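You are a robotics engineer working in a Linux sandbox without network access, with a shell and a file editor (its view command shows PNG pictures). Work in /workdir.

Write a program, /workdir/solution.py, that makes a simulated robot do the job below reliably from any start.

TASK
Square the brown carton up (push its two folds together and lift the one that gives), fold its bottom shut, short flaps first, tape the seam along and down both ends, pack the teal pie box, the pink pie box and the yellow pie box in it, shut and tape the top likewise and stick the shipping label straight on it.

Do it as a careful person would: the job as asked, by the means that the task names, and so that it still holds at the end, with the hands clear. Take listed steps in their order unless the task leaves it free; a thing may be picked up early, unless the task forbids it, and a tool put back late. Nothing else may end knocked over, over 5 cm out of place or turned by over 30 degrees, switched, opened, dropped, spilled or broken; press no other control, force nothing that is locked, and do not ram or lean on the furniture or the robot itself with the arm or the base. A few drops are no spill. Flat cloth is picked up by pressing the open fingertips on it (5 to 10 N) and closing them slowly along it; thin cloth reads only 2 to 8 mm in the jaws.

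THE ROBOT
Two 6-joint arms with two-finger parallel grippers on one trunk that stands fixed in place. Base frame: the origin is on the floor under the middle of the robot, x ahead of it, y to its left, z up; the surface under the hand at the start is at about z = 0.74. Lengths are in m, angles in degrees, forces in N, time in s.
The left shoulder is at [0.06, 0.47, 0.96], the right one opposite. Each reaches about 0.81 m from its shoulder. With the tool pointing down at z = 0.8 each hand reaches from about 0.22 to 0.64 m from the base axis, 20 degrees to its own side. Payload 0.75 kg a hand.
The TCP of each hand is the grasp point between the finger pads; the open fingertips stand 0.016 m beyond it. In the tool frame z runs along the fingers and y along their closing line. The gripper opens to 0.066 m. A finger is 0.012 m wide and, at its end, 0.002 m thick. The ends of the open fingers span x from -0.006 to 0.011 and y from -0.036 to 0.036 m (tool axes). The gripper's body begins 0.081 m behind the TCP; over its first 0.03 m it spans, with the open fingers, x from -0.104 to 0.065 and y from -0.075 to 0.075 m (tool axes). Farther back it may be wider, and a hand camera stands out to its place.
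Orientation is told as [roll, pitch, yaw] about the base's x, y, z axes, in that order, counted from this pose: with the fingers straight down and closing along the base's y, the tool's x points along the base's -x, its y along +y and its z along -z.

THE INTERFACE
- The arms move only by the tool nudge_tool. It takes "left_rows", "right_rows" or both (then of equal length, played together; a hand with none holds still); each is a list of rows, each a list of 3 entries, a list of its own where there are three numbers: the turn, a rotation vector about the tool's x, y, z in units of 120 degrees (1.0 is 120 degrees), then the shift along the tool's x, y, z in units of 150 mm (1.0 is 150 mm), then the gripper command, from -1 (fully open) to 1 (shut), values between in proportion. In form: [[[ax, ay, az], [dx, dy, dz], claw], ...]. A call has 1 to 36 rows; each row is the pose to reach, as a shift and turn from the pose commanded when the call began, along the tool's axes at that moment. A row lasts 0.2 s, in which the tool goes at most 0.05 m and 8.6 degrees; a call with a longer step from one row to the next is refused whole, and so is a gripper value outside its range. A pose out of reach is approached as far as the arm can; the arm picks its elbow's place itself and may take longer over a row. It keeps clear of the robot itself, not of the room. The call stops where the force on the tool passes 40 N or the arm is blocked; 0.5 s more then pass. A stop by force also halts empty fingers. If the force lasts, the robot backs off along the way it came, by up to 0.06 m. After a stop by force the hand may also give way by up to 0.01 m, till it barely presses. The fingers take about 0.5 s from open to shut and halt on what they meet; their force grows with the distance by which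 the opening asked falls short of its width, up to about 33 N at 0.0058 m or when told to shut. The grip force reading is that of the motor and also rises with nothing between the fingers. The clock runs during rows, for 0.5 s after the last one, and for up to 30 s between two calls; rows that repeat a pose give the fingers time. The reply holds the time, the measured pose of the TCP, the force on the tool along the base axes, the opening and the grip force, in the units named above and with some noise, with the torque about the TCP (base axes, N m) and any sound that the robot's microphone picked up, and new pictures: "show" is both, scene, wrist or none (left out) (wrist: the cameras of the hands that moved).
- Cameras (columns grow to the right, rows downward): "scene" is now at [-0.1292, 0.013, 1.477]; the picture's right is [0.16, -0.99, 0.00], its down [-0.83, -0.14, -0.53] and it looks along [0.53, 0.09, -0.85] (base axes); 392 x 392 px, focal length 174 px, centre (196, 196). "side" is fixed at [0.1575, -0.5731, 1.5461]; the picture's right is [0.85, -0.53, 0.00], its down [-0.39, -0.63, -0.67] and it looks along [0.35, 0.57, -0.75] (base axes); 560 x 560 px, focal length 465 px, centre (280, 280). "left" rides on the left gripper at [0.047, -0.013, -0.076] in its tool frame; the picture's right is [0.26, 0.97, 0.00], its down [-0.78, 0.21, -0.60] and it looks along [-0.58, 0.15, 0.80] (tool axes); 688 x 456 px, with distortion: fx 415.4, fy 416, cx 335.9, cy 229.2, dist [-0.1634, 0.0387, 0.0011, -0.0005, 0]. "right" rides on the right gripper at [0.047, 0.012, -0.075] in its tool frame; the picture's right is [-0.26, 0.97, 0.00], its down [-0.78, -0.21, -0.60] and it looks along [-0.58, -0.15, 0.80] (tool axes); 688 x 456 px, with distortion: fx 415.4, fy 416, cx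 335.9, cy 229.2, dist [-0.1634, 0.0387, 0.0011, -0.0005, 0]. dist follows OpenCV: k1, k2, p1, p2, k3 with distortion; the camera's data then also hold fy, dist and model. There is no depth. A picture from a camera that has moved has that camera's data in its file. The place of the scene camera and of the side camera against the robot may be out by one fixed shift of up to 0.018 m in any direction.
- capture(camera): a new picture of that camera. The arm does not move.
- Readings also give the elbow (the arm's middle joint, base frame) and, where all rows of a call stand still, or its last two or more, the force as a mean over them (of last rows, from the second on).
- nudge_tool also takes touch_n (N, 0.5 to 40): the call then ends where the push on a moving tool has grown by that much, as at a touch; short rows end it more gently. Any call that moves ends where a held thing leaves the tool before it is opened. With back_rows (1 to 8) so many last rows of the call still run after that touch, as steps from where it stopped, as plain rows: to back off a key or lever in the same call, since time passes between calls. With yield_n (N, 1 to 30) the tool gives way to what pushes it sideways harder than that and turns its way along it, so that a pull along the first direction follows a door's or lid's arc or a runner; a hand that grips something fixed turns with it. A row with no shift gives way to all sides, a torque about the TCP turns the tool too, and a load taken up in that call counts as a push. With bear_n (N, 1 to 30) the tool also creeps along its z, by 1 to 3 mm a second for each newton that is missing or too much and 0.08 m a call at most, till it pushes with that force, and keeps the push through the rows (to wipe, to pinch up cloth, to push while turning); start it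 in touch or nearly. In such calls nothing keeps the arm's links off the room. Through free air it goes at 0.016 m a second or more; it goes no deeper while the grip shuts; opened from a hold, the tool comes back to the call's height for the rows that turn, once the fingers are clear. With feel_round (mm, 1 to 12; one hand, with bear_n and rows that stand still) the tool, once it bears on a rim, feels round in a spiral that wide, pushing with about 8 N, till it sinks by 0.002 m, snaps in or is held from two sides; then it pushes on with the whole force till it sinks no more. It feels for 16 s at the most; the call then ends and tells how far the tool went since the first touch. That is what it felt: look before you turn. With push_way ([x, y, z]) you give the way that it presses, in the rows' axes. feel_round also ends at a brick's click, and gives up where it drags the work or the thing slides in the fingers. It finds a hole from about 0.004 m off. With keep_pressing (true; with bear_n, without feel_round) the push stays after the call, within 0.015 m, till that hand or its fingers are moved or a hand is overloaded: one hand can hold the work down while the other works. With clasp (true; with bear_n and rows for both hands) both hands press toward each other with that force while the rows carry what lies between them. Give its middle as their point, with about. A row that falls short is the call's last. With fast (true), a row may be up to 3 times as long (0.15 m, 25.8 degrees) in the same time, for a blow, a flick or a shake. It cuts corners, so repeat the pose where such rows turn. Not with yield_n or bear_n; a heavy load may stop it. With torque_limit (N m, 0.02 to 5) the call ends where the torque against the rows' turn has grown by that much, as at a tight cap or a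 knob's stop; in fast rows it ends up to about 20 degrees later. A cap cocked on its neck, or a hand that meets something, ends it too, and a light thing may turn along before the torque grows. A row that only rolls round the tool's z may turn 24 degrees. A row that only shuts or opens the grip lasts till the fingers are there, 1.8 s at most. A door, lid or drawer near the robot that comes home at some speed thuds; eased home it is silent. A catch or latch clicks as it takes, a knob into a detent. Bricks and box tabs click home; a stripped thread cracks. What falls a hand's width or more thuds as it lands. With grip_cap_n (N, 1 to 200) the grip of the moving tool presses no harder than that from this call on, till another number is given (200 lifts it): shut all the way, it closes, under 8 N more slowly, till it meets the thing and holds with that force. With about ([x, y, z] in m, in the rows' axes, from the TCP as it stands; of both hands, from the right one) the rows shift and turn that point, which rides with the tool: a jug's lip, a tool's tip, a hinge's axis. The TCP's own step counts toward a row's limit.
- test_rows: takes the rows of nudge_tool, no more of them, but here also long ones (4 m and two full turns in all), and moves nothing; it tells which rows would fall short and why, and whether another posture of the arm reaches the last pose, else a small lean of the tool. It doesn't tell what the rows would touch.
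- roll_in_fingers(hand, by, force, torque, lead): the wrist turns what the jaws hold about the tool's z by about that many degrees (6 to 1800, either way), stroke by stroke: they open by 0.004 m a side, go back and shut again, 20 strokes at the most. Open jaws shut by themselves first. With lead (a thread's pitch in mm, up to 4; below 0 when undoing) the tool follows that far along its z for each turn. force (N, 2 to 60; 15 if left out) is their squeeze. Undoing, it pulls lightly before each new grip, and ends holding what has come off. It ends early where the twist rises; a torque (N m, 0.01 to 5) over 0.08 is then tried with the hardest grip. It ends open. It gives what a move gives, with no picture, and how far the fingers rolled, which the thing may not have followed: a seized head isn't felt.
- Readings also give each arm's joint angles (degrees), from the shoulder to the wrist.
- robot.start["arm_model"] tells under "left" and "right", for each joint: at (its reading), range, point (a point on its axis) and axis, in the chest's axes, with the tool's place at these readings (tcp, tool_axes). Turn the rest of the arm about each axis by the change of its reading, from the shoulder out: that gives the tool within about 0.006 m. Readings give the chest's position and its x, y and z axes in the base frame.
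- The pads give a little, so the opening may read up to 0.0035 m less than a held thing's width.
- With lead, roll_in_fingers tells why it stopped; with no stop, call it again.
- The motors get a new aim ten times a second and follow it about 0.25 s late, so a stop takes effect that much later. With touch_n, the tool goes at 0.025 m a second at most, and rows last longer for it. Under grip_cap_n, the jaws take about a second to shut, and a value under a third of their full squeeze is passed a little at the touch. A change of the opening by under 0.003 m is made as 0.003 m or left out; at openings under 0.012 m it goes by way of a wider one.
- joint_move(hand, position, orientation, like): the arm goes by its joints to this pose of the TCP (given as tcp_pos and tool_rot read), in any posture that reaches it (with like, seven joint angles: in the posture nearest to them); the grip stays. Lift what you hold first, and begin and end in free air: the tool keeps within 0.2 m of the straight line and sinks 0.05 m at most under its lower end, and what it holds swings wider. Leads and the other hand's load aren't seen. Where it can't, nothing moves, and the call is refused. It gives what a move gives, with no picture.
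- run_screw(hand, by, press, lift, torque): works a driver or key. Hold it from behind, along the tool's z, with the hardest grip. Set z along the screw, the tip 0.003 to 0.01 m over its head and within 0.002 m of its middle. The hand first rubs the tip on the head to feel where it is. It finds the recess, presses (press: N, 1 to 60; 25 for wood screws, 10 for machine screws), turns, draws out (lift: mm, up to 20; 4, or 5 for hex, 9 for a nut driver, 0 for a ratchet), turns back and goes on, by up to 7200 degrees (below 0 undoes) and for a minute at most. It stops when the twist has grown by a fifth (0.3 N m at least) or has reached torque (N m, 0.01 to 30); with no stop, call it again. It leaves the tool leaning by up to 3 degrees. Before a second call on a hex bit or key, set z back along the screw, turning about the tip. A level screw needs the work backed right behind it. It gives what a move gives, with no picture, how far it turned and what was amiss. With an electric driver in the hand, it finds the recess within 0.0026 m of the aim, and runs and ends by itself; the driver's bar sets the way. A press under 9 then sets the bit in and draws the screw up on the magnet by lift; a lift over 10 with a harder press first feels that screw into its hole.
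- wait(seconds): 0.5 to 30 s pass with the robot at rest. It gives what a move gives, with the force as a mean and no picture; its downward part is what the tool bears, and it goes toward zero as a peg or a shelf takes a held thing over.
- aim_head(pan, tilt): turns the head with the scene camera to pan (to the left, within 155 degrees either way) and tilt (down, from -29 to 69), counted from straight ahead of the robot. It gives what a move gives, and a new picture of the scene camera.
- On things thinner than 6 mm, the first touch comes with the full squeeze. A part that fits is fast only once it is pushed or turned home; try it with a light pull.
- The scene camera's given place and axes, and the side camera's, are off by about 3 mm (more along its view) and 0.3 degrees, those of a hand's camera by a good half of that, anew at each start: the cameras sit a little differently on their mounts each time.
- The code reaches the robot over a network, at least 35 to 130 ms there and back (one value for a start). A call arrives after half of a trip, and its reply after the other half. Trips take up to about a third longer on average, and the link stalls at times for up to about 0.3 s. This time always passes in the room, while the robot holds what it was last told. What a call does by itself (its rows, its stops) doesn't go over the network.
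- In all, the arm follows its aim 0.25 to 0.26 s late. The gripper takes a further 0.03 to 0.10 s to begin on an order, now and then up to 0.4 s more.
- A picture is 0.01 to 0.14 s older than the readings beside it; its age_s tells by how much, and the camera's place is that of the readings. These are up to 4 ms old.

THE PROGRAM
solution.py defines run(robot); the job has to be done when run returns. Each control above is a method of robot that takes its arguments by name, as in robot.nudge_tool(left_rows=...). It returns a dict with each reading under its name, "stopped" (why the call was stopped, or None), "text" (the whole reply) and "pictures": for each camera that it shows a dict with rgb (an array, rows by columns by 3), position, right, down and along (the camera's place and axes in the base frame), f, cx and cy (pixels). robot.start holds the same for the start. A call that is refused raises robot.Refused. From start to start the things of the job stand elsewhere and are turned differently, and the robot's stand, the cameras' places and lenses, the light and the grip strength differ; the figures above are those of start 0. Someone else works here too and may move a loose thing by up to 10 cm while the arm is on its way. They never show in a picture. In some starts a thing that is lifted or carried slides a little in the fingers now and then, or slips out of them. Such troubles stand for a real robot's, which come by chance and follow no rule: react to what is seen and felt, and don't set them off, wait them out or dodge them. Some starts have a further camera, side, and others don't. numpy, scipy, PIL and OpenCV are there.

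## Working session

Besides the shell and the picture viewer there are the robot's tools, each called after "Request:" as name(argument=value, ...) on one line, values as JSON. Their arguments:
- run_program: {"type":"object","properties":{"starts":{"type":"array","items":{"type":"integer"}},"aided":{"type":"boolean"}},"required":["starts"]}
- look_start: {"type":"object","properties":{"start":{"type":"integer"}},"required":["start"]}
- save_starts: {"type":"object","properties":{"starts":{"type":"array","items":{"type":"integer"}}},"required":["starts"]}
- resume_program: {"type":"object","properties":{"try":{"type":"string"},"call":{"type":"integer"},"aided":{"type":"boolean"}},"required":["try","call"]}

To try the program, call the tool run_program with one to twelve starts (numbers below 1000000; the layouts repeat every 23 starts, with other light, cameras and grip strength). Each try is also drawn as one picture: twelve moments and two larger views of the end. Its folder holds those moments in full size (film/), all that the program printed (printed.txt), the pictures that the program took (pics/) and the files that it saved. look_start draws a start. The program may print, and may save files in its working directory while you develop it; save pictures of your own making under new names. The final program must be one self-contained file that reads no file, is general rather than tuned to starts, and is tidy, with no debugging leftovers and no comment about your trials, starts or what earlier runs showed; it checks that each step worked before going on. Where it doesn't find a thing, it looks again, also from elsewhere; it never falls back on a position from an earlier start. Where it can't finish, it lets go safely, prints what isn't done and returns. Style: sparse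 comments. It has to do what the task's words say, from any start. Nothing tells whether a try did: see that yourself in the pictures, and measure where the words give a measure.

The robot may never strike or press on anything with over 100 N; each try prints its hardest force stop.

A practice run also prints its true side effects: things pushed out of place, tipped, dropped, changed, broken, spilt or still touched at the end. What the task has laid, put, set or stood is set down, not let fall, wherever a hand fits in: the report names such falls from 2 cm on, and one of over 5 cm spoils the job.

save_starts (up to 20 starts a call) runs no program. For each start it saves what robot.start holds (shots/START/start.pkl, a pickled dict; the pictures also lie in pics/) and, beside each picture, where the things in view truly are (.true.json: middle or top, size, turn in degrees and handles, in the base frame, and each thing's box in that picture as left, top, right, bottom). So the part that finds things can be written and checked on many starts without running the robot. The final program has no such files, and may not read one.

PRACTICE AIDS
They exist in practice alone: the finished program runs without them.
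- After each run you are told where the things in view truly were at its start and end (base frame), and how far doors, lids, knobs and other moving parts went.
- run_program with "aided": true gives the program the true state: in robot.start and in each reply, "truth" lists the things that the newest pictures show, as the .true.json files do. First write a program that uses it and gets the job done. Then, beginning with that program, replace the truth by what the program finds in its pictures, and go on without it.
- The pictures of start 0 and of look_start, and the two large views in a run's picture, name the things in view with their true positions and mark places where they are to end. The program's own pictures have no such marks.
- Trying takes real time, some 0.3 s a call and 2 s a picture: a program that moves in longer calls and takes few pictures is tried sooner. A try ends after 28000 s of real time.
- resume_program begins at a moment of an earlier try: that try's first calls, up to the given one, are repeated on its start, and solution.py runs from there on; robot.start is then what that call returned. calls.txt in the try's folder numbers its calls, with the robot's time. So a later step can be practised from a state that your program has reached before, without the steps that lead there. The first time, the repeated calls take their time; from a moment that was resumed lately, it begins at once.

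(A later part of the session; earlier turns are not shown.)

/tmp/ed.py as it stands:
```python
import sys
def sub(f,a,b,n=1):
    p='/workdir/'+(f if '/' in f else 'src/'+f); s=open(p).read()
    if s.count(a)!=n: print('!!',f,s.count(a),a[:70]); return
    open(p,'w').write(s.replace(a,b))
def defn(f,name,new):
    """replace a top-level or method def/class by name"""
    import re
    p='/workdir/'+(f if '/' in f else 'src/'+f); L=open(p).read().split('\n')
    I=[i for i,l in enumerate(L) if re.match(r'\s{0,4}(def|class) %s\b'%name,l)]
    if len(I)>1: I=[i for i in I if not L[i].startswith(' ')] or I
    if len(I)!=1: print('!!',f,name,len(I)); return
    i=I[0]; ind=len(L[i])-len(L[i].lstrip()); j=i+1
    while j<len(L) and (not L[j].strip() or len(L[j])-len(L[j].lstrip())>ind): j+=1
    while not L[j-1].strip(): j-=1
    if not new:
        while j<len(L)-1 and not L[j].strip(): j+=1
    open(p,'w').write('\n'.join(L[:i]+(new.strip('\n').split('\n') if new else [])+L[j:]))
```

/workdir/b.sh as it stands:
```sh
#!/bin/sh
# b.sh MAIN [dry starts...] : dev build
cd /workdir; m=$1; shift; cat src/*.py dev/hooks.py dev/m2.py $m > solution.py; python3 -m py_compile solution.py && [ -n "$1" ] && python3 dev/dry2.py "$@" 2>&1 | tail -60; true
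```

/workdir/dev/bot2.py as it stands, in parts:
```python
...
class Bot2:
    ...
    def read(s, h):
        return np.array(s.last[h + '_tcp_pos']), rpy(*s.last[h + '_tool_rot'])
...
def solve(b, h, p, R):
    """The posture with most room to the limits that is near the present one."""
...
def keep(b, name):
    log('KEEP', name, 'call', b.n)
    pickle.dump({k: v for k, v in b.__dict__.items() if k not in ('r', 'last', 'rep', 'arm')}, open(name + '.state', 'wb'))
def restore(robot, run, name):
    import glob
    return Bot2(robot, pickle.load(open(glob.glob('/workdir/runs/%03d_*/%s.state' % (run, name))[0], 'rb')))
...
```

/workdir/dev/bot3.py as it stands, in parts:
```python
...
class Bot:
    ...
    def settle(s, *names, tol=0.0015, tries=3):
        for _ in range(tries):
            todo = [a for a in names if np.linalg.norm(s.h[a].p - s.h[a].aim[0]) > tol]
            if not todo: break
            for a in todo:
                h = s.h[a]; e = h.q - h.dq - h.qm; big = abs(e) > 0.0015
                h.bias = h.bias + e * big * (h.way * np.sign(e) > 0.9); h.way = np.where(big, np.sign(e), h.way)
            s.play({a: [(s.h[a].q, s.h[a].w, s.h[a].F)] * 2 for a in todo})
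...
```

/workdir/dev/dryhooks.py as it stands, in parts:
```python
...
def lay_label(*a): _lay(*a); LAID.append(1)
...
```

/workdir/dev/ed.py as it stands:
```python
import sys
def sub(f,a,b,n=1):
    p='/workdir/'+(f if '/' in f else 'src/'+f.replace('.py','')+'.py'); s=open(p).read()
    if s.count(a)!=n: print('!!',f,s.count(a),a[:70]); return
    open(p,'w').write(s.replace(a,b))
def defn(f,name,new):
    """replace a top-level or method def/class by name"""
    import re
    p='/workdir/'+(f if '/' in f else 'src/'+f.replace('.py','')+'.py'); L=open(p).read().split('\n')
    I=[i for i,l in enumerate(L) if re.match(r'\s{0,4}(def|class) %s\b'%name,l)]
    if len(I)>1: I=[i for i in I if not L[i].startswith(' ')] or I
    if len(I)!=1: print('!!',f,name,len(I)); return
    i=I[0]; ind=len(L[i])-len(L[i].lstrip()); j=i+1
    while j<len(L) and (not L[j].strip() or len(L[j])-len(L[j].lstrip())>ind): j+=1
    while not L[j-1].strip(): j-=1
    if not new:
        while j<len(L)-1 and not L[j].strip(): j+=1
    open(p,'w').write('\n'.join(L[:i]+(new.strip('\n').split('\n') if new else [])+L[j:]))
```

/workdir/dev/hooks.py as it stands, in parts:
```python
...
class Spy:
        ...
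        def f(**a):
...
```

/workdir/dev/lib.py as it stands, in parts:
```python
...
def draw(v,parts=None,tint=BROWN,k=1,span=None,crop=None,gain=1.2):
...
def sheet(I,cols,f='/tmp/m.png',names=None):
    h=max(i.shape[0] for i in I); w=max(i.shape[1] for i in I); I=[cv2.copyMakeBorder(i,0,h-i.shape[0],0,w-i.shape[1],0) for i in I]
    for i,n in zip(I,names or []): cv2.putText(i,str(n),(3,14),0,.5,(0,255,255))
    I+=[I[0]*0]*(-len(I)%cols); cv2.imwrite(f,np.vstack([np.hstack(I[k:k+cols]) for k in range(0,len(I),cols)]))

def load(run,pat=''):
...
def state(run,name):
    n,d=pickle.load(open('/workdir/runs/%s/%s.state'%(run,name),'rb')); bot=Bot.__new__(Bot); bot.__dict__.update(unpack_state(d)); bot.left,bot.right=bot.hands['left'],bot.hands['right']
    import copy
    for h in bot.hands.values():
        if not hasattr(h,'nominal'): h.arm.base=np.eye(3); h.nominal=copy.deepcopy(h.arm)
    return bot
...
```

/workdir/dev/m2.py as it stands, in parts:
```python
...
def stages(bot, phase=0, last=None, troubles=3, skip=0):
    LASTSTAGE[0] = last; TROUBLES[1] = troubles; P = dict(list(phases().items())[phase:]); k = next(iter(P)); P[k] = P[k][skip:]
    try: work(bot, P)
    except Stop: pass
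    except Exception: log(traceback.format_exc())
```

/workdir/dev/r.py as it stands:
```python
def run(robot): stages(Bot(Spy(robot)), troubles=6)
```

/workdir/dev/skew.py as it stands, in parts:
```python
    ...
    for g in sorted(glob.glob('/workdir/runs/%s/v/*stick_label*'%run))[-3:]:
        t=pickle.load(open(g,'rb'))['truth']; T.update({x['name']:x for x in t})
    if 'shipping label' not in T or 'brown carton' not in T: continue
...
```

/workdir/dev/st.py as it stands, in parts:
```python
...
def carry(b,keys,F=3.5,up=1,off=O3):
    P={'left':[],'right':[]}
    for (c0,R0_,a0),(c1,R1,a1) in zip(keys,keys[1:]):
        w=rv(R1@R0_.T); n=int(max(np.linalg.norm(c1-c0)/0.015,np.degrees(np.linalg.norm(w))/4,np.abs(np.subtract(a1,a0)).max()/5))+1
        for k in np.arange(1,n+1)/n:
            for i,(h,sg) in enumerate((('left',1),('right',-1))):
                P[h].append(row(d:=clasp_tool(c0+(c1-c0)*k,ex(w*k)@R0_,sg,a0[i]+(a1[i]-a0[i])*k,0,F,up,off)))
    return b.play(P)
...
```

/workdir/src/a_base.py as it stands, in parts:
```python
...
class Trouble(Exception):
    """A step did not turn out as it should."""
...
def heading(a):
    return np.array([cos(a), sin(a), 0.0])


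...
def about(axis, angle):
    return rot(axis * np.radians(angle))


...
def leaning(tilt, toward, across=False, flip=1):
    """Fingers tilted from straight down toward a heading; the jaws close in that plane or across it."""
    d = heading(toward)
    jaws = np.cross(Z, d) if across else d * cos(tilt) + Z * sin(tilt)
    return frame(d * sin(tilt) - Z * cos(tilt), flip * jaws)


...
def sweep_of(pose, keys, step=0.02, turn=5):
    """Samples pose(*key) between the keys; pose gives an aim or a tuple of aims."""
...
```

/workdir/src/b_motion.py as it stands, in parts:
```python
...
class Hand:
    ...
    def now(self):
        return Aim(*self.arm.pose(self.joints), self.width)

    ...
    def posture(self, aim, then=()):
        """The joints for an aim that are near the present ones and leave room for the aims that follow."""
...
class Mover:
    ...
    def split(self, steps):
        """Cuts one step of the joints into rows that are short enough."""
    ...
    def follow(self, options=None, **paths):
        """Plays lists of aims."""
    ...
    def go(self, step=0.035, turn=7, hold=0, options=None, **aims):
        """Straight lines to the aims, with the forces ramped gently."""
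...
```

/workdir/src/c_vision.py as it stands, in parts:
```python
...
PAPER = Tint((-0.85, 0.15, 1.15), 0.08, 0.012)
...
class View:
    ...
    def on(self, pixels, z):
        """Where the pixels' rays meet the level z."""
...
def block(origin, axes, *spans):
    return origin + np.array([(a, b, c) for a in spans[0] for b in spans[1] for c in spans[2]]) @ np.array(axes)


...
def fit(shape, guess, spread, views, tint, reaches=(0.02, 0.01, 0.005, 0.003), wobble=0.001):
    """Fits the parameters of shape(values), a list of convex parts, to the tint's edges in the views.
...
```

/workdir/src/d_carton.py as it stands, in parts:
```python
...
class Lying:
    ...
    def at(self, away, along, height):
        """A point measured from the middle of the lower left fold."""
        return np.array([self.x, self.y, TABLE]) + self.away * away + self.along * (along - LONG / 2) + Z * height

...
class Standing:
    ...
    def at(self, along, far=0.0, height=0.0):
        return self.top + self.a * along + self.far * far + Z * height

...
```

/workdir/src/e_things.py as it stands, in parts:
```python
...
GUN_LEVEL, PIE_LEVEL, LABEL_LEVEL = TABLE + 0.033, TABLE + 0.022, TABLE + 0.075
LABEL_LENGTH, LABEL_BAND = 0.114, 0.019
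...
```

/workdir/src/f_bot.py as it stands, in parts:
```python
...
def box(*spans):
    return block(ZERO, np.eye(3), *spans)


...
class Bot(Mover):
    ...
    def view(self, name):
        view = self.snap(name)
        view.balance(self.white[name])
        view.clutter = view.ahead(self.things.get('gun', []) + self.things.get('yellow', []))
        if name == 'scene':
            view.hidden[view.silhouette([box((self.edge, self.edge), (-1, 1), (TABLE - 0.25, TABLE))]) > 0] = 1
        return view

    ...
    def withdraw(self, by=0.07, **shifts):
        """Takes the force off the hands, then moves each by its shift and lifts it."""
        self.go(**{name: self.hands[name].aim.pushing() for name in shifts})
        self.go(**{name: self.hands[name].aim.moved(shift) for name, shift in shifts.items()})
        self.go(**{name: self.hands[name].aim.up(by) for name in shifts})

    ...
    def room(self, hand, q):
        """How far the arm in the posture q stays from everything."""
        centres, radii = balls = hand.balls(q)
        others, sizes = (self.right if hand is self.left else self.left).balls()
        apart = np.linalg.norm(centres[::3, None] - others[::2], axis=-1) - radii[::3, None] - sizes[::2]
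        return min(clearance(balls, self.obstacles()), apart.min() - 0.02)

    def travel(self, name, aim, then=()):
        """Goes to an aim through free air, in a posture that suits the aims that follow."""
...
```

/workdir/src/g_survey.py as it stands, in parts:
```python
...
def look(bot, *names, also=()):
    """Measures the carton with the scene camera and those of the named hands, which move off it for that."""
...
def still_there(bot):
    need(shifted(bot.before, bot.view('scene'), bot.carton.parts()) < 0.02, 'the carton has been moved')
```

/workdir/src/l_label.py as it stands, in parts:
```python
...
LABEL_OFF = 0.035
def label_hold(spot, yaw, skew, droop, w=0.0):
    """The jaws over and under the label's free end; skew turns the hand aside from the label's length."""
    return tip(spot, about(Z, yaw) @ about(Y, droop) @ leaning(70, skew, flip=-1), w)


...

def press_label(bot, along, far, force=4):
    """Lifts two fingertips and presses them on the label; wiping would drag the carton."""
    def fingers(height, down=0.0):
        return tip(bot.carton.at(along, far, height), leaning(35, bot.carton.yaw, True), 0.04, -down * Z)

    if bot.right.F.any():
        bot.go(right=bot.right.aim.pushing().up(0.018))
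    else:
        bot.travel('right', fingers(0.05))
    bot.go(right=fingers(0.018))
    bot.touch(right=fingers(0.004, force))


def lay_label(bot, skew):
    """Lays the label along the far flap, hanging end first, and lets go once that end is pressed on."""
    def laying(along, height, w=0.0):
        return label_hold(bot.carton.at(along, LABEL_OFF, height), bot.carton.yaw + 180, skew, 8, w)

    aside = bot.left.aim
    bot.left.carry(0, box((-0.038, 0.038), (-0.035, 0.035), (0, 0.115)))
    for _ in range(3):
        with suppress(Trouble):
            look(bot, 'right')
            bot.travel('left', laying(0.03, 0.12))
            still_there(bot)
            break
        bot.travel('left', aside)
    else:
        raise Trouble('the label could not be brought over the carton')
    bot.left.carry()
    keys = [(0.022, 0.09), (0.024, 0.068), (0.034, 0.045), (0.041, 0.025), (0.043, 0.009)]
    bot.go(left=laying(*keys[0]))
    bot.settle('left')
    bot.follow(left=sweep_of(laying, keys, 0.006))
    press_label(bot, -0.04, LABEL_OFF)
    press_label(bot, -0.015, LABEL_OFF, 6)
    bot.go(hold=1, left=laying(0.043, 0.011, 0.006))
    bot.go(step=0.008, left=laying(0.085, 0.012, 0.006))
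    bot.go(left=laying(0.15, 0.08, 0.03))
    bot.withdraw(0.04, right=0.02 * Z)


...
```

View /tmp/m.png

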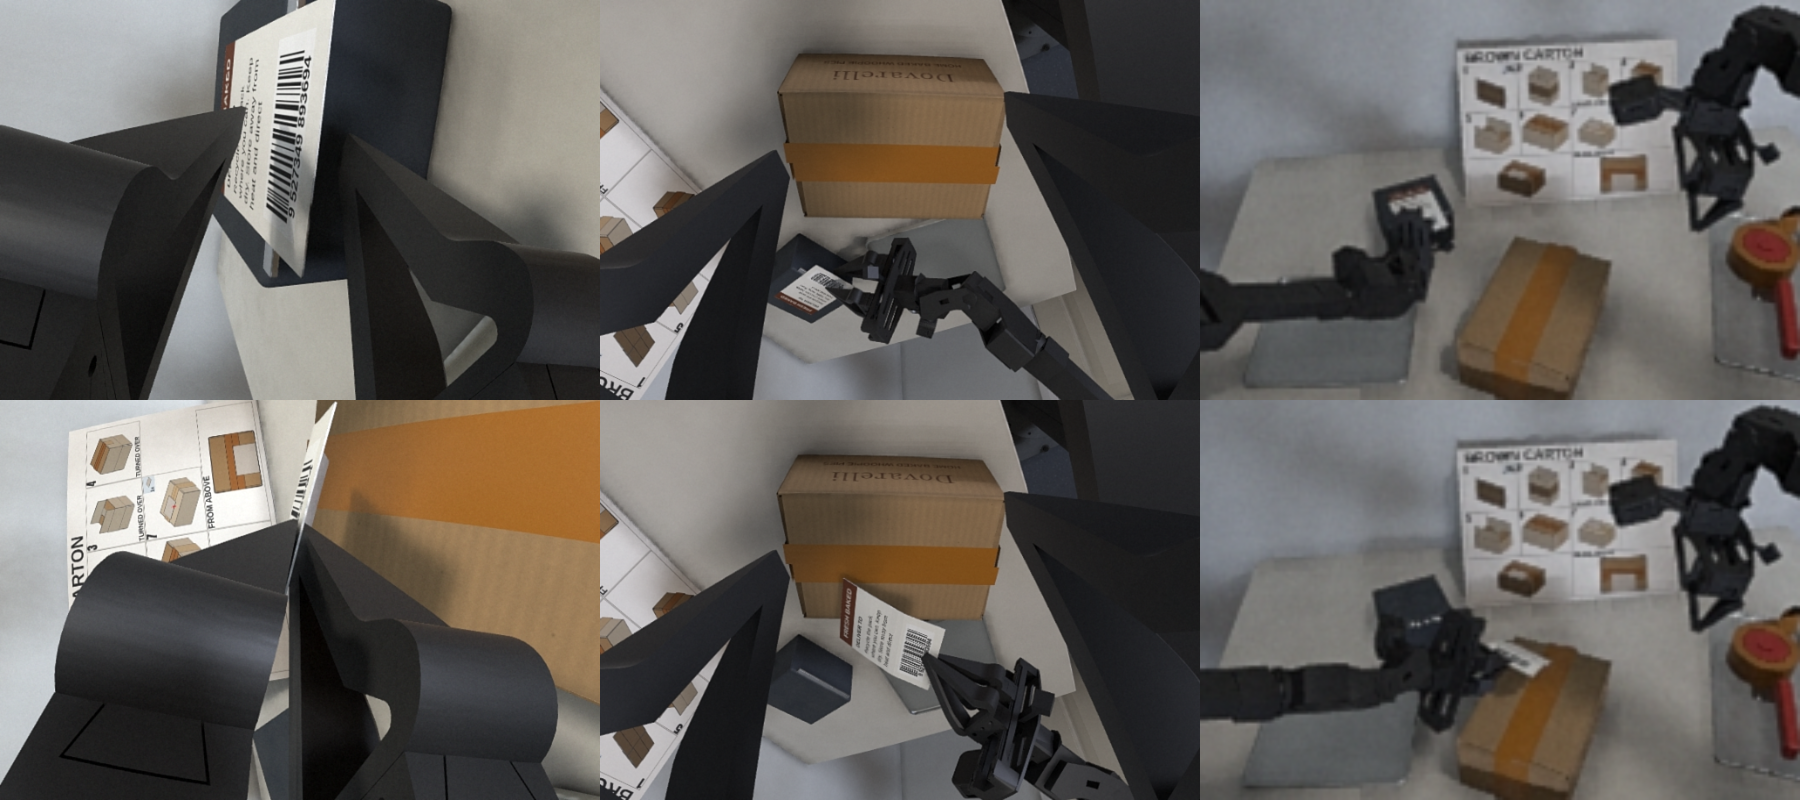

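```bash
cd /workdir && export OMP_NUM_THREADS=1 && sed -i "s/T.update({x\['name'\]:x for x in t})/T.update({x[0]['name']:x[0] for x in t.values() if x})/" dev/skew.py && python3 dev/skew.py; sed -n '/^def leaning/,/^def tip/p;/^def tip/,/^def /p' src/*.py | head -30
```

```text
075_start8 yaw -9 seen err nan skew 0 err 0 
076_start20 yaw 0 seen err nan skew 0 err -1 
077_start15 yaw 0 seen err nan skew 0 err 0 
077_start17 yaw -0 seen err nan skew 0 err -1 
078_start19 yaw 13 seen err nan skew 0 err -2 
078_start2 yaw 0 seen err nan skew 0 err 0 
078_start5 yaw 11 seen err nan skew 0 err 1 
080_start0 yaw -29 seen err nan skew 0 err 1 
080_start1 yaw -33 seen err nan skew 0 err -1 
080_start6 yaw -11 seen err nan skew 0 err 0 
085_start11 yaw -3 seen err nan skew 0 err 0 
085_start12 yaw 17 seen err nan skew -8 err -1 0:0.12/13 -8:0.21/27 8:-0.01/5 -16:0.27/49 -24:0.32/74
085_start13 yaw 1 seen err nan skew 0 err 0 
085_start14 yaw 22 seen err nan skew -16 err -3 0:0.10/-2 -8:0.19/7 8:-0.05/-7 -16:0.27/23 -24:0.33/44
085_start18 yaw 4 seen err nan skew 0 err 1 
085_start21 yaw 0 seen err nan skew 0 err 0 
088_start26 yaw 19 seen err nan skew -8 err 0 0:0.12/14 -8:0.20/29 8:-0.01/6 -16:0.27/51 -24:0.32/76
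088_start29 yaw -11 seen err nan skew 0 err 0 
088_start30 yaw 20 seen err nan skew 0 err 0 
088_start32 yaw -29 seen err nan skew 0 err 0 
088_start33 yaw -13 seen err nan skew 0 err 0 
088_start39 yaw -18 seen err nan skew 0 err 0 
088_start45 yaw 0 seen err nan skew 0 err 0 
089_start24 yaw -33 seen err nan skew 0 err -1 
089_start28 yaw 11 seen err nan skew 0 err -1 
089_start31 yaw -9 seen err nan skew 0 err 0 
089_start37 yaw 22 seen err nan skew -16 err -2 0:0.10/1 -8:0.19/10 8:-0.05/-5 -16:0.27/27 -24:0.33/48
089_start40 yaw -2 seen err nan skew 0 err -1 
089_start42 yaw 13 seen err nan skew 0 err -1 
089_start50 yaw 18 seen err nan skew -24 err -3 0:-0.02/-13 -8:0.11/-6 8:-0.19/-19 -16:0.20/4 -24:0.26/20
089_start53 yaw 20 seen err nan skew 0 err -1 
100_start0 yaw -29 seen err nan skew 0 err 0 
100_start1 yaw -33 seen err nan skew 0 err 0 
100_start15 yaw 0 seen err nan skew 0 err -1 
100_start20 yaw 0 seen err nan skew 0 err 0 
100_start7 yaw 20 seen err nan skew 0 err 0 
101_start3 yaw 19 seen err nan skew -8 err 0 0:0.11/13 -8:0.20/26 8:-0.02/5 -16:0.27/48 -24:0.32/73
101_start9 yaw -29 seen err nan skew 0 err 0 
def leaning(tilt, toward, across=False, flip=1):
    """Fingers tilted from straight down toward a heading; the jaws close in that plane or across it."""
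    d = heading(toward)
    jaws = np.cross(Z, d) if across else d * cos(tilt) + Z * sin(tilt)
    return frame(d * sin(tilt) - Z * cos(tilt), flip * jaws)


@dataclass(frozen=True)
class Aim:
    """Where a hand is to be: TCP, tool axes, opening (None keeps it) and the force it exerts."""
    p: np.ndarray
    R: np.ndarray
    w: float = None
    F: np.ndarray = field(default_factory=lambda: ZERO)

    def moved(self, by):
        return replace(self, p=self.p + by)

    def up(self, by):
        return self.moved(Z * by)

    def back(self, by):
        return self.moved(-self.R[:, 2] * by)

    def rolled(self, by):
        return replace(self, R=self.R @ about(Z, by))

    def opened(self, w):
        return replace(self, w=w)
```

```bash
cd /workdir && export OMP_NUM_THREADS=1 && cat > /tmp/e5.py <<'EOF'
exec(open('/workdir/dev/ed.py').read())
sub('l_label',"about(Y, droop) @ leaning(70, skew, flip=-1), w)","about(Y, 20 + droop) @ leaning(90, skew, flip=-1), w)")
sub('l_label','''def press_label(bot''','''def measure_label(bot, skew):
    """The right camera tells how the label hangs in the left hand: the skew, and how far it is off to the side."""
    def shape(values):
        axes = bot.left.now.R @ leaning(90, values[0], flip=-1).T
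        start, strips = bot.left.tip + axes @ (values[2], values[1], 0), []
        for share in (1, 0.6, 0.3, 0.15, 0):
            strips.append(block(start, axes.T, (0, LABEL_BAND), (-0.038, 0.038), (-0.0002, 0)))
            start, axes = start + LABEL_BAND * axes[:, 0], axes @ about(Y, share * values[3] + values[4])
        return strips

    found = fit(shape, (skew, 0, -0.014, 10, 0), (6, 0.005, 0.005, 5, 2), [bot.view('right')], PAPER,
                (0.015, 0.008, 0.004, 0.002))
    return found.values[:2] if found.match > 0.6 and found.doubt[0] < 2 else (skew, 0)


def press_label(bot''')
sub('l_label','''    def laying(along, height, w=0.0):
        return label_hold(bot.carton.at(along, LABEL_OFF, height), bot.carton.yaw + 180, skew, 8, w)

    aside = bot.left.aim
''','''    def laying(along, height, w=0.0):
        return label_hold(bot.carton.at(along, far, height), bot.carton.yaw + 180, skew, 8, w)

    aside, far = bot.left.aim, -0.03
''')
sub('l_label','''    bot.go(left=laying(*keys[0]))
    bot.settle('left')
''','''    bot.go(hold=3, left=laying(*keys[0]))
    skew, off = measure_label(bot, skew)
    far = LABEL_OFF - off
    bot.go(step=0.015, left=laying(*keys[0]))
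    bot.settle('left')
''')
EOF
python3 /tmp/e5.py
grep -n "def far" -A3 src/d_carton.py; grep -n "KEEP shut_tape2" runs/089_start50/log.txt runs/089_start37/log.txt runs/101*/log.txt; ./b.sh dev/r.py 4 14 3 1 | cut -c1-420 | sed 's/.*take_labe/take_labe/'
cat > dev/l.py <<'EOF'
_ml = measure_label
def measure_label(bot, skew):
    r = _ml(bot, skew); f = LASTFIT[0]; print('skew', skew, f.values.round(4), f.doubt.round(4), f.match, f.count, TRUTH['shipping label'][0]['yaw'], bot.carton.yaw - 270); keep(bot, 'hanging'); return r
def run(robot):
    bot = restore(Spy(robot), '089_start50', 'shut_tape2')
    for k, v in dict(lay_gun_back=None, gun_home=None).items(): bot.__dict__.setdefault(k, v)
    stages(bot, 5, None, 2)
EOF
./b.sh dev/l.py
```

```text
runs/089_start50/log.txt:101:c636 KEEP shut_tape2 real 1195
runs/089_start37/log.txt:102:c648 KEEP shut_tape2 real 1184
runs/101_start3/log.txt:160:c713 KEEP shut_tape2 real 1319
runs/101_start9/log.txt:175:c697 KEEP shut_tape2 real 1264
The carton is packed, taped and labelled.
take_labe:2437 l:feeder -2 | take_lab
The carton is packed, taped and labelled.
take_labe:2438 l:feeder 4 | T/press_lab:2465 relbow 32
The carton is packed, taped and labelled.
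take_labe:2437 l:feeder -2 | T/lay_label:2480 llim6 -73 | lay_label:2488 llim6 34 | lay_label:2491 llim6 74 | T/press_lab:2465 relbow 32
The carton is packed, taped and labelled.
take_labe:2437 l:feeder -2 | T/press_lab:2465 relbow 32
```

```bash
cd /workdir && export OMP_NUM_THREADS=1 && cat > /tmp/t.py <<'EOF'
exec(open('/workdir/dev/lib.py').read())
bot=state('101_start3','shut_tape2'); h=bot.left; c=bot.carton
for skew in (8,0,-8,-16,-24,-30):
    out=[]
    for along,far,ht in ((.03,-.03,.12),(.022,-.03,.09),(.022,0,.09),(.03,.035,.12),(.022,.035,.09),(.043,.035,.009),(.15,.035,.08)):
        a=label_hold(c.at(along,far,ht),c.yaw+180,skew,8); q=h.posture(a); out.append('%4.0f,%3.0f,%4.0f:%5.2f'%(*np.degrees(q[3:]),h.arm.room(q).min()))
    print('%3d'%skew,' | '.join(out))
EOF
python3 /tmp/t.py; sed -n '/^def look(/,/^def /p' src/g_survey.py; sed -n '/def face/,/^$/p' src/f_bot.py;  grep -n "def vantage" -A14 src/*.py | head -30
```

```text
  8  114,-53,  -6: 0.47 |  112,-52,  -3: 0.41 |  108,-48,   1: 0.49 |  108,-46,   1: 0.64 |  104,-45,   6: 0.57 |   92,-44,  24: 0.47 |   98,-52,  25: 0.80
  0  111,-42,  -2: 0.56 |  108,-40,   2: 0.50 |  104,-37,   6: 0.57 |  103,-35,   5: 0.70 |   98,-34,  11: 0.64 |   80,-35,  34: 0.53 |  -91, 43,-149: 0.46
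 -8  108,-31,   1: 0.63 |  102,-29,   7: 0.56 |   96,-26,  13: 0.62 |   97,-24,  10: 0.75 |   88,-23,  19: 0.69 |   63,-28,  49: 0.57 |   76,-35,  41: 0.92
-16  101,-19,   7: 0.67 |   91,-18,  17: 0.60 |   81,-16,  26: 0.66 |   83,-13,  23: 0.78 |   67,-14,  39: 0.71 |   37,-23,  71: 0.59 |   56,-28,  57: 0.95
-24   83, -8,  23: 0.69 |   60, -9,  46: 0.63 |   36, -9,  69: 0.67 |   20, -6,  83: 0.79 |    9, -9,  94: 0.72 |    7,-23,  97: 0.59 |   28,-24,  82: 0.96
-30    1, -4, 104: 0.70 |   -3, -7, 108: 0.63 |  -20,-10, 123: 0.67 |  -41,-10, 142: 0.57 |  -32,-13, 133: 0.72 |  -14,-26, 114: 0.58 |    4,-25, 102: 0.93
def look(bot, *names, also=()):
    """Measures the carton with the scene camera and those of the named hands, which move off it for that."""
    for name in sorted(names, key=lambda name: norm(bot.hands[name].tip - bot.carton.centre)):
        bot.face(name, bot.carton.centre, 0.42, -21 if name == 'left' else 32, 5)
    views = [bot.view(name) for name in ('scene', *names)]
    results = [recognise(views, bot.carton)]
    if results[0][0] < 0.6:
        votes = evidence(views[0], BROWN)
        for guess in [bot.carton, *bot.carton.variants(), *also]:
            places = [(guess.x, guess.y, guess.yaw + by) for by in range(-45, 46, 9)]
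            place = search(views[0], votes, lambda values: guess.like(*values).parts(), places, 0.15, 0.008)[1]
            results.append(recognise(views, guess.like(*place)))
    score, carton = max(results, key=lambda result: result[0])
    need(score > 0.3, 'the carton was not recognised')
    bot.carton, bot.before = carton, views[0]
    return views


def shifted(before, after, parts):
    def face(self, name, target, distance, turn=0, tilt=-20):
        """Points a hand's camera at the target, from as steeply above it as the hand can get."""
        hand = self.hands[name]
        for aim in (hand.viewing(target, turn, t, 0, distance) for t in range(tilt, 60, 6)):
            if hand.reaches(aim, 0.2) and self.room(hand, hand.posture(aim)) > 0.03:
                return self.travel(name, aim)
        raise Trouble('the %s hand cannot get a view' % name)
```

```bash
cd /workdir && export OMP_NUM_THREADS=1 && cat > /tmp/e6.py <<'EOF'
exec(open('/workdir/dev/ed.py').read())
defn('l_label','lay_label','''def lay_label(bot, skew):
    """Lays the label along the far flap, hanging end first, and lets go once that end is pressed on."""
    def laying(along, height, droop=8, w=0.0):
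        return label_hold(bot.carton.at(along, far, height), bot.carton.yaw + 180, skew, droop, w)

    keys = [(0.018, 0.096, 17), (0.024, 0.068, 9), (0.034, 0.045, 8), (0.041, 0.025, 8), (0.043, 0.009, 8)]
    aside, far = bot.left.aim, -0.03
    bot.left.carry(0, box((-0.038, 0.038), (-0.035, 0.035), (0, 0.115)))
    for _ in range(3):
        with suppress(Trouble):
            look(bot, 'right')
            bot.travel('left', laying(0.018, 0.125, 20), [laying(*key) for key in keys])
            still_there(bot)
            break
        bot.travel('left', aside)
    else:
        raise Trouble('the label could not be brought over the carton')
    bot.left.carry()
    bot.go(hold=3, left=laying(*keys[0]))
    skew, off = measure_label(bot, skew)
    far = LABEL_OFF - off
    bot.go(step=0.012, left=laying(*keys[0]))
    bot.settle('left')
    bot.follow(left=sweep_of(laying, keys, 0.006))
    press_label(bot, -0.04, LABEL_OFF)
    press_label(bot, -0.015, LABEL_OFF, 6)
    bot.go(hold=1, left=laying(0.043, 0.011, w=0.006))
    bot.go(step=0.008, left=laying(0.085, 0.012, w=0.006))
    bot.go(left=laying(0.15, 0.08, w=0.03))
    bot.withdraw(0.04, right=0.02 * Z)
''')
EOF
python3 /tmp/e6.py; cat dry.sh; ./b.sh dev/r.py 4 14 3 12 | grep -v "^The carton" | sed 's/^\([0-9]*\).*take_gun[^|]*/\1/'; ./b.sh dev/l.py
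```

```text
#!/bin/sh
cd /workdir; (python3 dev/dry2.py $(seq 0 2 22) > /tmp/d0.txt 2>&1 & python3 dev/dry2.py $(seq 1 2 22) > /tmp/d1.txt 2>&1; wait); cat /tmp/d0.txt /tmp/d1.txt | grep -v "^The carton" | python3 dev/agg.py
4| take_labe:2435 l:feeder -7 | take_labe:2437 l:feeder -2 | take_labe:2438 l:feeder 3 | T/lay_label:2481 llim4 36 | lay_label:2491 llim4 -288 | lay_label:2493 llim4 -306 lsing 45 | lay_label:2496 llim4 -233 | lay_label:2497 llim4 -316 | lay_label:2498 llim4 -601 | T/press_lab:2465 relbow 32
14| take_labe:2435 l:feeder -6 | take_labe:2437 l:feeder -2 | take_labe:2438 l:feeder 4 | T/press_lab:2465 relbow 32
3| take_labe:2435 l:feeder -6 | take_labe:2437 l:feeder -2 | T/press_lab:2465 relbow 32 | c599 NOTE crossing with load T/lay_label:2481 [ 0. 93.  4.] [154. -63. -50.]
12| take_labe:2435 l:feeder -6 | take_labe:2437 l:feeder -2 | T/press_lab:2465 relbow 32
```

Request:
resume_program(try="089_start50", call=636, aided=true)

```text
start 50: the program ran to its end; ended at 1222 s after 73 calls; force stops 0; side effects: none; picture: runs/109_start50/film.png
truly, at the start (base frame, m): brown carton middle [0.461, -0.075, 0.742], turned -87.0 degrees; pie box middle [0.454, 0.265, 0.762], turned 175.0 degrees; brown carton inside top [0.417, -0.078, 0.818], turned -87.0 degrees; pie box middle [0.447, 0.185, 0.762], turned 175.0 degrees; pie box middle [0.441, 0.106, 0.762], turned 175.0 degrees; shipping label middle [0.625, 0.059, 0.815], turned -72.0 degrees; brown carton left bottom flap middle [0.375, -0.05, 0.748], turned to 0.0 degrees (shut 90.0, open 0.0); brown carton front bottom flap middle [0.373, -0.081, 0.742], turned to 0.0 degrees (shut 90.0, open 0.0); brown carton left wall middle [0.459, -0.045, 0.748], turned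 to 2.0 degrees (shut 90.0, open 0.0); brown carton back bottom flap middle [0.381, -0.23, 0.751], turned to 0.0 degrees (shut 90.0, open 0.0); order tray middle [0.447, 0.185, 0.745], turned 85.0 degrees; brown carton back wall middle [0.47, -0.225, 0.751], turned to 178.0 degrees (shut 90.0, open 0.0); brown carton right bottom flap middle [0.387, -0.26, 0.744], turned to -0.0 degrees (shut 90.0, open 0.0); brown carton left top flap middle [0.544, -0.04, 0.748], turned to 0.0 degrees (shut 90.0, open 0.0); brown carton front top flap middle [0.55, -0.07, 0.742], turned to 0.0 degrees (shut 90.0, open 0.0); brown carton right wall middle [0.472, -0.255, 0.744], turned to 2.0 degrees (shut 90.0, open 0.0)
truly, at the end (base frame, m): brown carton middle [0.353, -0.182, 0.792], turned 150.0 degrees; pie box middle [0.449, -0.155, 0.765], turned 58.0 degrees; brown carton inside top [0.391, -0.115, 0.748], turned 150.0 degrees; pie box middle [0.321, -0.079, 0.765], turned 65.0 degrees; pie box middle [0.389, -0.114, 0.762], turned 60.0 degrees; shipping label middle [0.403, -0.08, 0.845], turned -120.0 degrees; red tape gun middle [0.46, -0.522, 0.775], turned -24.0 degrees; tool tray middle [0.457, -0.507, 0.745], turned -110.0 degrees; brown carton front top flap middle [0.372, -0.149, 0.843], turned to 90.2 degrees (shut 90.0, open 0.0); brown carton left top flap middle [0.447, -0.149, 0.839], turned to 90.0 degrees (shut 90.0, open 0.0); brown carton left wall middle [0.481, -0.166, 0.792], turned to 87.4 degrees (shut 90.0, open 0.0); order tray middle [0.447, 0.185, 0.745], turned 85.0 degrees; brown carton back top flap middle [0.404, -0.078, 0.843], turned to 90.3 degrees (shut 90.0, open 0.0); brown carton right top flap middle [0.329, -0.078, 0.839], turned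 to 90.0 degrees (shut 90.0, open 0.0)
truly, parts that move: brown carton left bottom flap turns from 90 (shut) to 0 (open) degrees: 0 at the start, 0 to 123 on the way, 89.7 at the end; brown carton front bottom flap turns from 90 (shut) to 0 (open) degrees: 0 at the start, -0.9 to 90.3 on the way, 90 at the end; brown carton left wall turns from 90 (shut) to 0 (open) degrees: 2 at the start, 2 to 125.9 on the way, 87.4 at the end; brown carton back bottom flap turns from 90 (shut) to 0 (open) degrees: 0 at the start, -1.7 to 90.3 on the way, 90 at the end; brown carton back wall turns from 90 (shut) to 0 (open) degrees: 178 at the start, 54.1 to 178 on the way, 92.6 at the end; brown carton right bottom flap turns from 90 (shut) to 0 (open) degrees: -0 at the start, -0 to 110.5 on the way, 89.7 at the end; brown carton left top flap turns from 90 (shut) to 0 (open) degrees: 0 at the start, -14.9 to 126.7 on the way, 90 at the end; brown carton front top flap turns from 90 (shut) to 0 (open) degrees: 0 at the start, -50.2 to 90.3 on the way, 90.2 at the end
skew -24 [-24.1011  -0.0013  -0.0169   2.4157   2.1369] [0.3198 0.0008 0.001  1.7294 1.1015] 0.8095238095238095 34 -118.03175854783291 -118.63939400864868
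The carton is packed, taped and labelled.
```

```bash
cd /workdir && export OMP_NUM_THREADS=1 && sed -n '/def posture/,/def reaches/p;/def ease/,/^$/p' src/b_motion.py | head -50; cat > /tmp/e6.py <<'EOF'
exec(open('/workdir/dev/ed.py').read())
defn('l_label','lay_label','''def lay_label(bot, skew):
    """Lays the label along the far flap, hanging end first, and lets go once that end is pressed on."""
    def laying(along, height, droop=8, far=LABEL_OFF, w=0.0):
        return label_hold(bot.carton.at(along, far - off, height), bot.carton.yaw + 180, skew, droop, w)

    shown = 0.018, 0.096, 17, -0.03
    keys = [(0.018, 0.096, 17), (0.024, 0.068, 9), (0.034, 0.045, 8), (0.041, 0.025, 8), (0.043, 0.009, 8)]
    aside, off = bot.left.aim, 0.0
    bot.left.carry(0, box((-0.038, 0.038), (-0.035, 0.035), (0, 0.115)))
    for _ in range(3):
        with suppress(Trouble):
            look(bot, 'right')
            bot.travel('left', laying(0.03, 0.14, 20), [laying(*key) for key in (shown, *keys, (0.15, 0.08))])
            still_there(bot)
            break
        bot.travel('left', aside)
    else:
        raise Trouble('the label could not be brought over the carton')
    bot.left.carry()
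    bot.go(step=0.015, hold=3, left=laying(*shown))
    skew, off = measure_label(bot, skew)
    bot.go(step=0.012, left=laying(*keys[0]))
    bot.settle('left')
    bot.follow(left=sweep_of(laying, keys, 0.006))
    press_label(bot, -0.04, LABEL_OFF)
    press_label(bot, -0.015, LABEL_OFF, 6)
    bot.go(hold=1, left=laying(0.043, 0.011, w=0.006))
    bot.go(step=0.008, left=laying(0.085, 0.012, w=0.006))
    bot.go(left=laying(0.15, 0.08, w=0.03))
    bot.withdraw(0.04, right=0.02 * Z)
''')
EOF
python3 /tmp/e6.py; ./b.sh dev/r.py; ./dry.sh | grep -i "lab\|short\|crease\|NOTE\|TROUB" | cut -c1-260; grep -c "^The carton" /tmp/d0.txt /tmp/d1.txt
```

```text
    def posture(self, aim, then=()):
        """The joints for an aim that are near the present ones and leave room for the aims that follow."""
        options = []
        for wrist in [(a, b, c) for a in (-1.5, 0, 1.5) for b in (-1, 1) for c in (-2, 0, 2)]:
            q = self.arm.solve(aim.p, aim.R, np.r_[ZERO, wrist])[0]
            if not any(np.allclose(q, other) for other in options):
                options.append(q)
        return min(options, key=lambda q: abs(q - self.q).sum() + 30 * max(0, 0.4 - self.leeway(q, then))
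                   + 2 * max(0, abs(q[3]) - 1.6) + 8 * (len(self.load) > 0 > q[4] * self.q[4]))

    def ease(self, aims):
    def ease(self, aims):
        return self.leeway(self.posture(aims[0], aims), aims)
        return self.leeway(self.posture(aims[0], aims), aims)


    def reaches(self, aim, margin=0.1):
4 c596 NOTE crossing with load T/lay_label:2482 [111. -55.  -2.] [ 0. 93.  4.]
4 c599 NOTE crossing with load T/lay_label:2482 [ 0. 93.  4.] [-174.  -16.  -78.]
3 c599 NOTE crossing with load T/lay_label:2482 [ 0. 93.  4.] [157. -59. -54.]
crease:1628 lelbow n2 13:29 2:32
take_labe:2435 l:feeder n23 4:-7 0:-6 2:-6 6:-6
take_labe:2437 l:feeder n23 0:-2 2:-2 4:-2 6:-2
take_labe:2438 l:feeder n2 4:3 14:4
T/press_lab:2465 relbow n23 0:32 2:32 4:32 6:32
T/lay_label:2482 llim4 n1 4:21
lay_label:2489 llim4 n1 4:-483
lay_label:2491 llim4 n1 4:-437
lay_label:2493 lsing n1 4:45
lay_label:2493 llim4 n1 4:40
lay_label:2496 llim4 n1 4:59
lay_label:2497 llim4 n1 4:73
/tmp/d0.txt:12
/tmp/d1.txt:11
```

```bash
cd /workdir && export OMP_NUM_THREADS=1 && sed -n '/def leeway/,/^$/p' src/b_motion.py; sed -n '/    def room(self, q/,/^$/p' src/*.py; cat > /tmp/t.py <<'EOF'
exec(open('/workdir/dev/lib.py').read())
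for run,skew in (('101_start3',-8),('089_start50',-24),('089_start37',-16)):
    bot=state(run,'shut_tape2'); h=bot.left; c=bot.carton; yaw=bot.label[2]
    at=lambda into,ht=0: label_hold(np.r_[bot.label[:2], LABEL_LEVEL + ht] + heading(yaw) * into, yaw, skew, 0)
    L=lambda along,ht,dr=8,far=.035: label_hold(c.at(along,far,ht),c.yaw+180,skew,dr)
    print(run,c.values[:3])
    for n,a in (('pre',at(-.04,.06)),('take',at(.014)),('up',at(-.05,.15)),('over',L(.03,.14,20)),('over8',L(.03,.12,8)),('shown',L(.018,.096,17,-.03)),('k0',L(.018,.096,17)),('k1',L(.024,.068,9)),('end',L(.043,.009)),('off',L(.15,.08))):
        q=h.arm.solve(a.p,a.R,np.r_[0,0,0,1.5,-1,0])[0]; print('  ',n,np.degrees(q).round(0),h.arm.room(q).round(2))
EOF
python3 /tmp/t.py
```

```text
    def leeway(self, q, aims):
        """How far the wrist stays from its limits and from its straight posture on the way through the aims."""
        least = self.arm.room(q)[3:].min()
        for aim in aims:
            q = self.arm.solve(aim.p, aim.R, q, [np.copysign(1, q[4])])[0]
            least = min(least, self.arm.room(q)[3:].min(), 2 * abs(q[4]), 2.6 - abs(q[3]))
        return least

    def room(self, q):
        return np.minimum(q - self.range[:, 0], self.range[:, 1] - q)

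101_start3 (np.float64(0.3951109104667764), np.float64(-0.11383277400094358), np.float64(149.5237576265031))
   pre [ 54.  48.  78.  94. -59.  32.] [2.1  0.39 1.32 1.42 0.8  2.49]
   take [ 49.  58.  69.  89. -54.  35.] [2.2  0.21 1.17 1.51 0.88 2.44]
   up [ 56.  38.  76. 100. -61.  20.] [2.08 0.56 1.3  1.31 0.77 2.7 ]
   over [ 65.  26.  80. 143. -32. -35.] [1.92 0.76 1.36 0.56 1.28 2.45]
   over8 [ 67.  27.  91.  97. -24.  10.] [1.89 0.75 1.52 1.36 1.41 2.88]
   shown [ 71.  38.  70. 131. -32. -21.] [1.82 0.55 1.19 0.76 1.27 2.69]
   k0 [ 65.  31.  83. 127. -24. -19.] [1.93 0.68 1.42 0.83 1.41 2.72]
   k1 [ 66.  33.  92.  84. -23.  24.] [1.9  0.65 1.51 1.58 1.43 2.63]
   end [ 68.  38.  97.  63. -28.  49.] [1.87 0.57 1.41 1.96 1.34 2.21]
   off [ 78.  17. 116.  76. -35.  41.] [1.69 0.92 1.08 1.73 1.23 2.33]
089_start50 (np.float64(0.39290595514709376), np.float64(-0.10938873273155203), np.float64(151.4299833581931))
   pre [ 57.  45.  84.  78. -47.  45.] [2.07 0.44 1.43 1.69 1.01 2.27]
   take [ 51.  55.  77.  71. -44.  51.] [2.17 0.26 1.3  1.82 1.07 2.17]
   up [ 58.  35.  83.  89. -47.  30.] [2.05 0.62 1.42 1.5  1.01 2.53]
   over [ 59.  22.  88. 179. -15. -70.] [ 2.03  0.83  1.51 -0.07  1.56  1.83]
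   over8 [60. 23. 98. 38. -8. 66.] [2.   0.81 1.39 2.38 1.7  1.9 ]
   shown [ 65.  33.  80. 148. -12. -37.] [1.92 0.64 1.37 0.48 1.63 2.41]
   k0 [ 59.  27.  91. 171.  -5. -64.] [2.03 0.75 1.51 0.06 1.74 1.94]
   k1 [ 60.  30.  99.  19. -12.  86.] [2.01 0.71 1.39 2.73 1.62 1.55]
   end [ 61.  35. 104.  14. -24.  92.] [1.98 0.61 1.29 2.82 1.41 1.44]
   off [ 71.  14. 123.  36. -25.  76.] [1.81 0.98 0.95 2.43 1.39 1.72]
089_start37 (np.float64(0.393299622665501), np.float64(-0.11093487411356784), np.float64(152.13832691819078))
   pre [ 56.  45.  83.  88. -56.  39.] [2.07 0.44 1.42 1.51 0.86 2.37]
   take [ 50.  55.  77.  82. -52.  44.] [2.18 0.27 1.31 1.63 0.93 2.29]
   up [ 57.  35.  82.  96. -57.  26.] [2.05 0.61 1.4  1.37 0.83 2.6 ]
   over [ 63.  24.  85. 150. -24. -40.] [1.96 0.81 1.45 0.43 1.42 2.35]
   over8 [ 65.  24.  95.  85. -17.  22.] [1.93 0.8  1.45 1.57 1.54 2.67]
   shown [ 69.  35.  75. 133. -24. -21.] [1.86 0.6  1.28 0.74 1.42 2.68]
   k0 [ 62.  28.  88. 129. -16. -20.] [1.96 0.73 1.5  0.8  1.56 2.71]
   k1 [ 64.  30.  96.  67. -17.  42.] [1.94 0.69 1.44 1.89 1.53 2.33]
   end [ 66.  36. 101.  45. -25.  65.] [1.91 0.6  1.34 2.27 1.39 1.91]
   off [ 76.  16. 119.  64. -31.  53.] [1.72 0.95 1.03 1.94 1.3  2.13]
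```

```bash
cd /workdir && export OMP_NUM_THREADS=1 && cat > /tmp/e7.py <<'EOF'
exec(open('/workdir/dev/ed.py').read())
sub('l_label','''    shown = 0.018, 0.096, 17, -0.03
    keys = [(0.018, 0.096, 17), (0.024, 0.068, 9), (0.034, 0.045, 8), (0.041, 0.025, 8), (0.043, 0.009, 8)]
''','''    shown = 0.028, 0.08, -5, -0.025
    keys = [(0.028, 0.08, -5), (0.029, 0.052, -4), (0.037, 0.035, 3), (0.041, 0.022, 7), (0.043, 0.009, 8)]
''')
sub('l_label','laying(0.03, 0.14, 20)','laying(0.03, 0.12, -8)')
EOF
python3 /tmp/e7.py; ./b.sh dev/r.py; ./dry.sh | grep -i "lab\|short\|crease\|NOTE\|TROUB" | cut -c1-260; grep -c "^The carton" /tmp/d0.txt /tmp/d1.txt
cat > dev/l.py <<'EOF'
_ml = measure_label; _tl = take_label
def measure_label(bot, skew):
    r = _ml(bot, skew); f = LASTFIT[0]; t = TRUTH['shipping label'][0]; print('skew', skew, f.values.round(4), f.doubt.round(4), round(f.match, 2), f.count, round(t['yaw'], 1), t['tilt'], round(bot.carton.yaw - 270, 1)); return r
def take_label(bot): return _tl(bot) + WRONG
def run(robot):
    bot = restore(Spy(robot), RUN, 'shut_tape2')
    for k, v in dict(lay_gun_back=None, gun_home=None).items(): bot.__dict__.setdefault(k, v)
    stages(bot, 5, None, 2)
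EOF
(cat dev/l.py; echo "RUN, WRONG = '089_start50', 9") > /tmp/l.py; ./b.sh /tmp/l.py
```

```text
crease:1628 lelbow n2 13:29 2:32
take_labe:2435 l:feeder n23 4:-7 0:-6 2:-6 6:-6
take_labe:2437 l:feeder n23 0:-2 2:-2 4:-2 6:-2
take_labe:2438 l:feeder n2 4:3 14:4
T/press_lab:2465 relbow n23 0:32 2:32 4:32 6:32
/tmp/d0.txt:12
/tmp/d1.txt:11
```

Request:
resume_program(try="089_start50", call=636, aided=true)

```text
start 50: the program ran to its end; ended at 1222 s after 72 calls; force stops 0; side effects: none; picture: runs/110_start50/film.png
truly, at the start (base frame, m): brown carton middle [0.461, -0.075, 0.742], turned -87.0 degrees; pie box middle [0.454, 0.265, 0.762], turned 175.0 degrees; brown carton inside top [0.417, -0.078, 0.818], turned -87.0 degrees; pie box middle [0.447, 0.185, 0.762], turned 175.0 degrees; pie box middle [0.441, 0.106, 0.762], turned 175.0 degrees; shipping label middle [0.625, 0.059, 0.815], turned -72.0 degrees; brown carton left bottom flap middle [0.375, -0.05, 0.748], turned to 0.0 degrees (shut 90.0, open 0.0); brown carton front bottom flap middle [0.373, -0.081, 0.742], turned to 0.0 degrees (shut 90.0, open 0.0); brown carton left wall middle [0.459, -0.045, 0.748], turned to 2.0 degrees (shut 90.0, open 0.0); brown carton back bottom flap middle [0.381, -0.23, 0.751], turned to 0.0 degrees (shut 90.0, open 0.0); order tray middle [0.447, 0.185, 0.745], turned 85.0 degrees; brown carton back wall middle [0.47, -0.225, 0.751], turned to 178.0 degrees (shut 90.0, open 0.0); brown carton right bottom flap middle [0.387, -0.26, 0.744], turned to -0.0 degrees (shut 90.0, open 0.0); brown carton left top flap middle [0.544, -0.04, 0.748], turned to 0.0 degrees (shut 90.0, open 0.0); brown carton front top flap middle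 [0.55, -0.07, 0.742], turned to 0.0 degrees (shut 90.0, open 0.0); brown carton right wall middle [0.472, -0.255, 0.744], turned to 2.0 degrees (shut 90.0, open 0.0)
truly, at the end (base frame, m): brown carton middle [0.353, -0.183, 0.792], turned 151.0 degrees; shipping label middle [0.401, -0.081, 0.845], turned -119.0 degrees; red tape gun middle [0.46, -0.522, 0.775], turned -24.0 degrees; tool tray middle [0.457, -0.507, 0.745], turned -110.0 degrees; brown carton front top flap middle [0.372, -0.15, 0.843], turned to 90.2 degrees (shut 90.0, open 0.0); brown carton left top flap middle [0.447, -0.149, 0.839], turned to 90.0 degrees (shut 90.0, open 0.0); brown carton left wall middle [0.481, -0.166, 0.792], turned to 87.4 degrees (shut 90.0, open 0.0); order tray middle [0.447, 0.185, 0.745], turned 85.0 degrees; brown carton right top flap middle [0.329, -0.079, 0.839], turned to 90.0 degrees (shut 90.0, open 0.0); brown carton back top flap middle [0.404, -0.079, 0.843], turned to 90.3 degrees (shut 90.0, open 0.0)
truly, parts that move: brown carton left bottom flap turns from 90 (shut) to 0 (open) degrees: 0 at the start, 0 to 0 on the way, 0 at the end; brown carton front bottom flap turns from 90 (shut) to 0 (open) degrees: 0 at the start, 0 to 0 on the way, 0 at the end; brown carton left wall turns from 90 (shut) to 0 (open) degrees: 2 at the start, 2 to 87.4 on the way, 87.4 at the end; brown carton back bottom flap turns from 90 (shut) to 0 (open) degrees: 0 at the start, 0 to 90 on the way, 90 at the end; brown carton back wall turns from 90 (shut) to 0 (open) degrees: 178 at the start, 92.6 to 178 on the way, 92.6 at the end; brown carton right bottom flap turns from 90 (shut) to 0 (open) degrees: -0 at the start, -0 to -0 on the way, -0 at the end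; brown carton left top flap turns from 90 (shut) to 0 (open) degrees: 0 at the start, 0 to 90 on the way, 90 at the end; brown carton front top flap turns from 90 (shut) to 0 (open) degrees: 0 at the start, 0 to 90.2 on the way, 90.2 at the end
skew -15 [-24.6338  -0.0006  -0.0167   5.0901   1.7701] [0.276  0.001  0.001  2.0075 1.3061] 0.7 30 -109.0 31 -118.6
The carton is packed, taped and labelled.
```

```bash
cd /workdir && export OMP_NUM_THREADS=1 && ls runs/110_start50/v; cat > dev/lv.py <<'EOF'
exec(open('/workdir/dev/lib.py').read())
import re
I=[]; N=[]; _f=fit
for d in sorted(sum([glob.glob('/workdir/runs/%s*'%a) for a in sys.argv[1:]],[])):
    run=d.split('/')[-1]
    V=[v for v in load(run,'stick_label')]
    k=[i for i in range(1,len(V)) if V[i].name=='right' and int(V[i].file[:4])-int(V[i-1].file[:4])>1]
    if not k: continue
    v=V[k[0]]; bot=state(run,'stick_label'); c=int(v.file[:4])
    def fit(shape,*a,**k):
        f=_f(shape,*a,**k); global S; S=shape(f.values); print(run,f.values,f.doubt[0].round(2),round(f.match,2),f.count); return f
    bot.view=lambda n:v
    if hasattr(v,'left_reading'): bot.left.reading=v.left_reading; bot.left.joints=v.left_joints
    else:
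        a=label_hold(bot.carton.at(.028,-.025,.08),bot.carton.yaw+180,-15,-5); type(bot.left).now=property(lambda s:a)
    measure_label(bot,-15); I.append(draw(v,S,PAPER,2,crop=(np.concatenate(S).mean(0),(620,560)))); N.append(run)
sheet(I,3,names=N)
EOF
python3 dev/lv.py 110; grep -n "PAPER\b.*=\|WHITE\b.*=" src/*.py
```

```text
0639_stick_label_scene.pkl
0640_stick_label_left.pkl
0641_stick_label_right.pkl
0643_stick_label_left.pkl
0652_stick_label_scene.pkl
0653_stick_label_right.pkl
0655_stick_label_scene.pkl
0657_stick_label_right.pkl
0677_stick_label_scene.pkl
0678_stick_label_left.pkl
0679_stick_label_right.pkl
0704_stick_label_scene.pkl
0705_stick_label_left.pkl
0706_stick_label_right.pkl
110_start50 [-24.8062  -0.0016  -0.0207   5.2095   2.0075] 0.27 0.7 30
src/c_vision.py:16:PAPER = Tint((-0.85, 0.15, 1.15), 0.08, 0.012)
src/c_vision.py:17:WHITE = Tint((1, 1, 1), 0.15, 0.012, -1.5)
```

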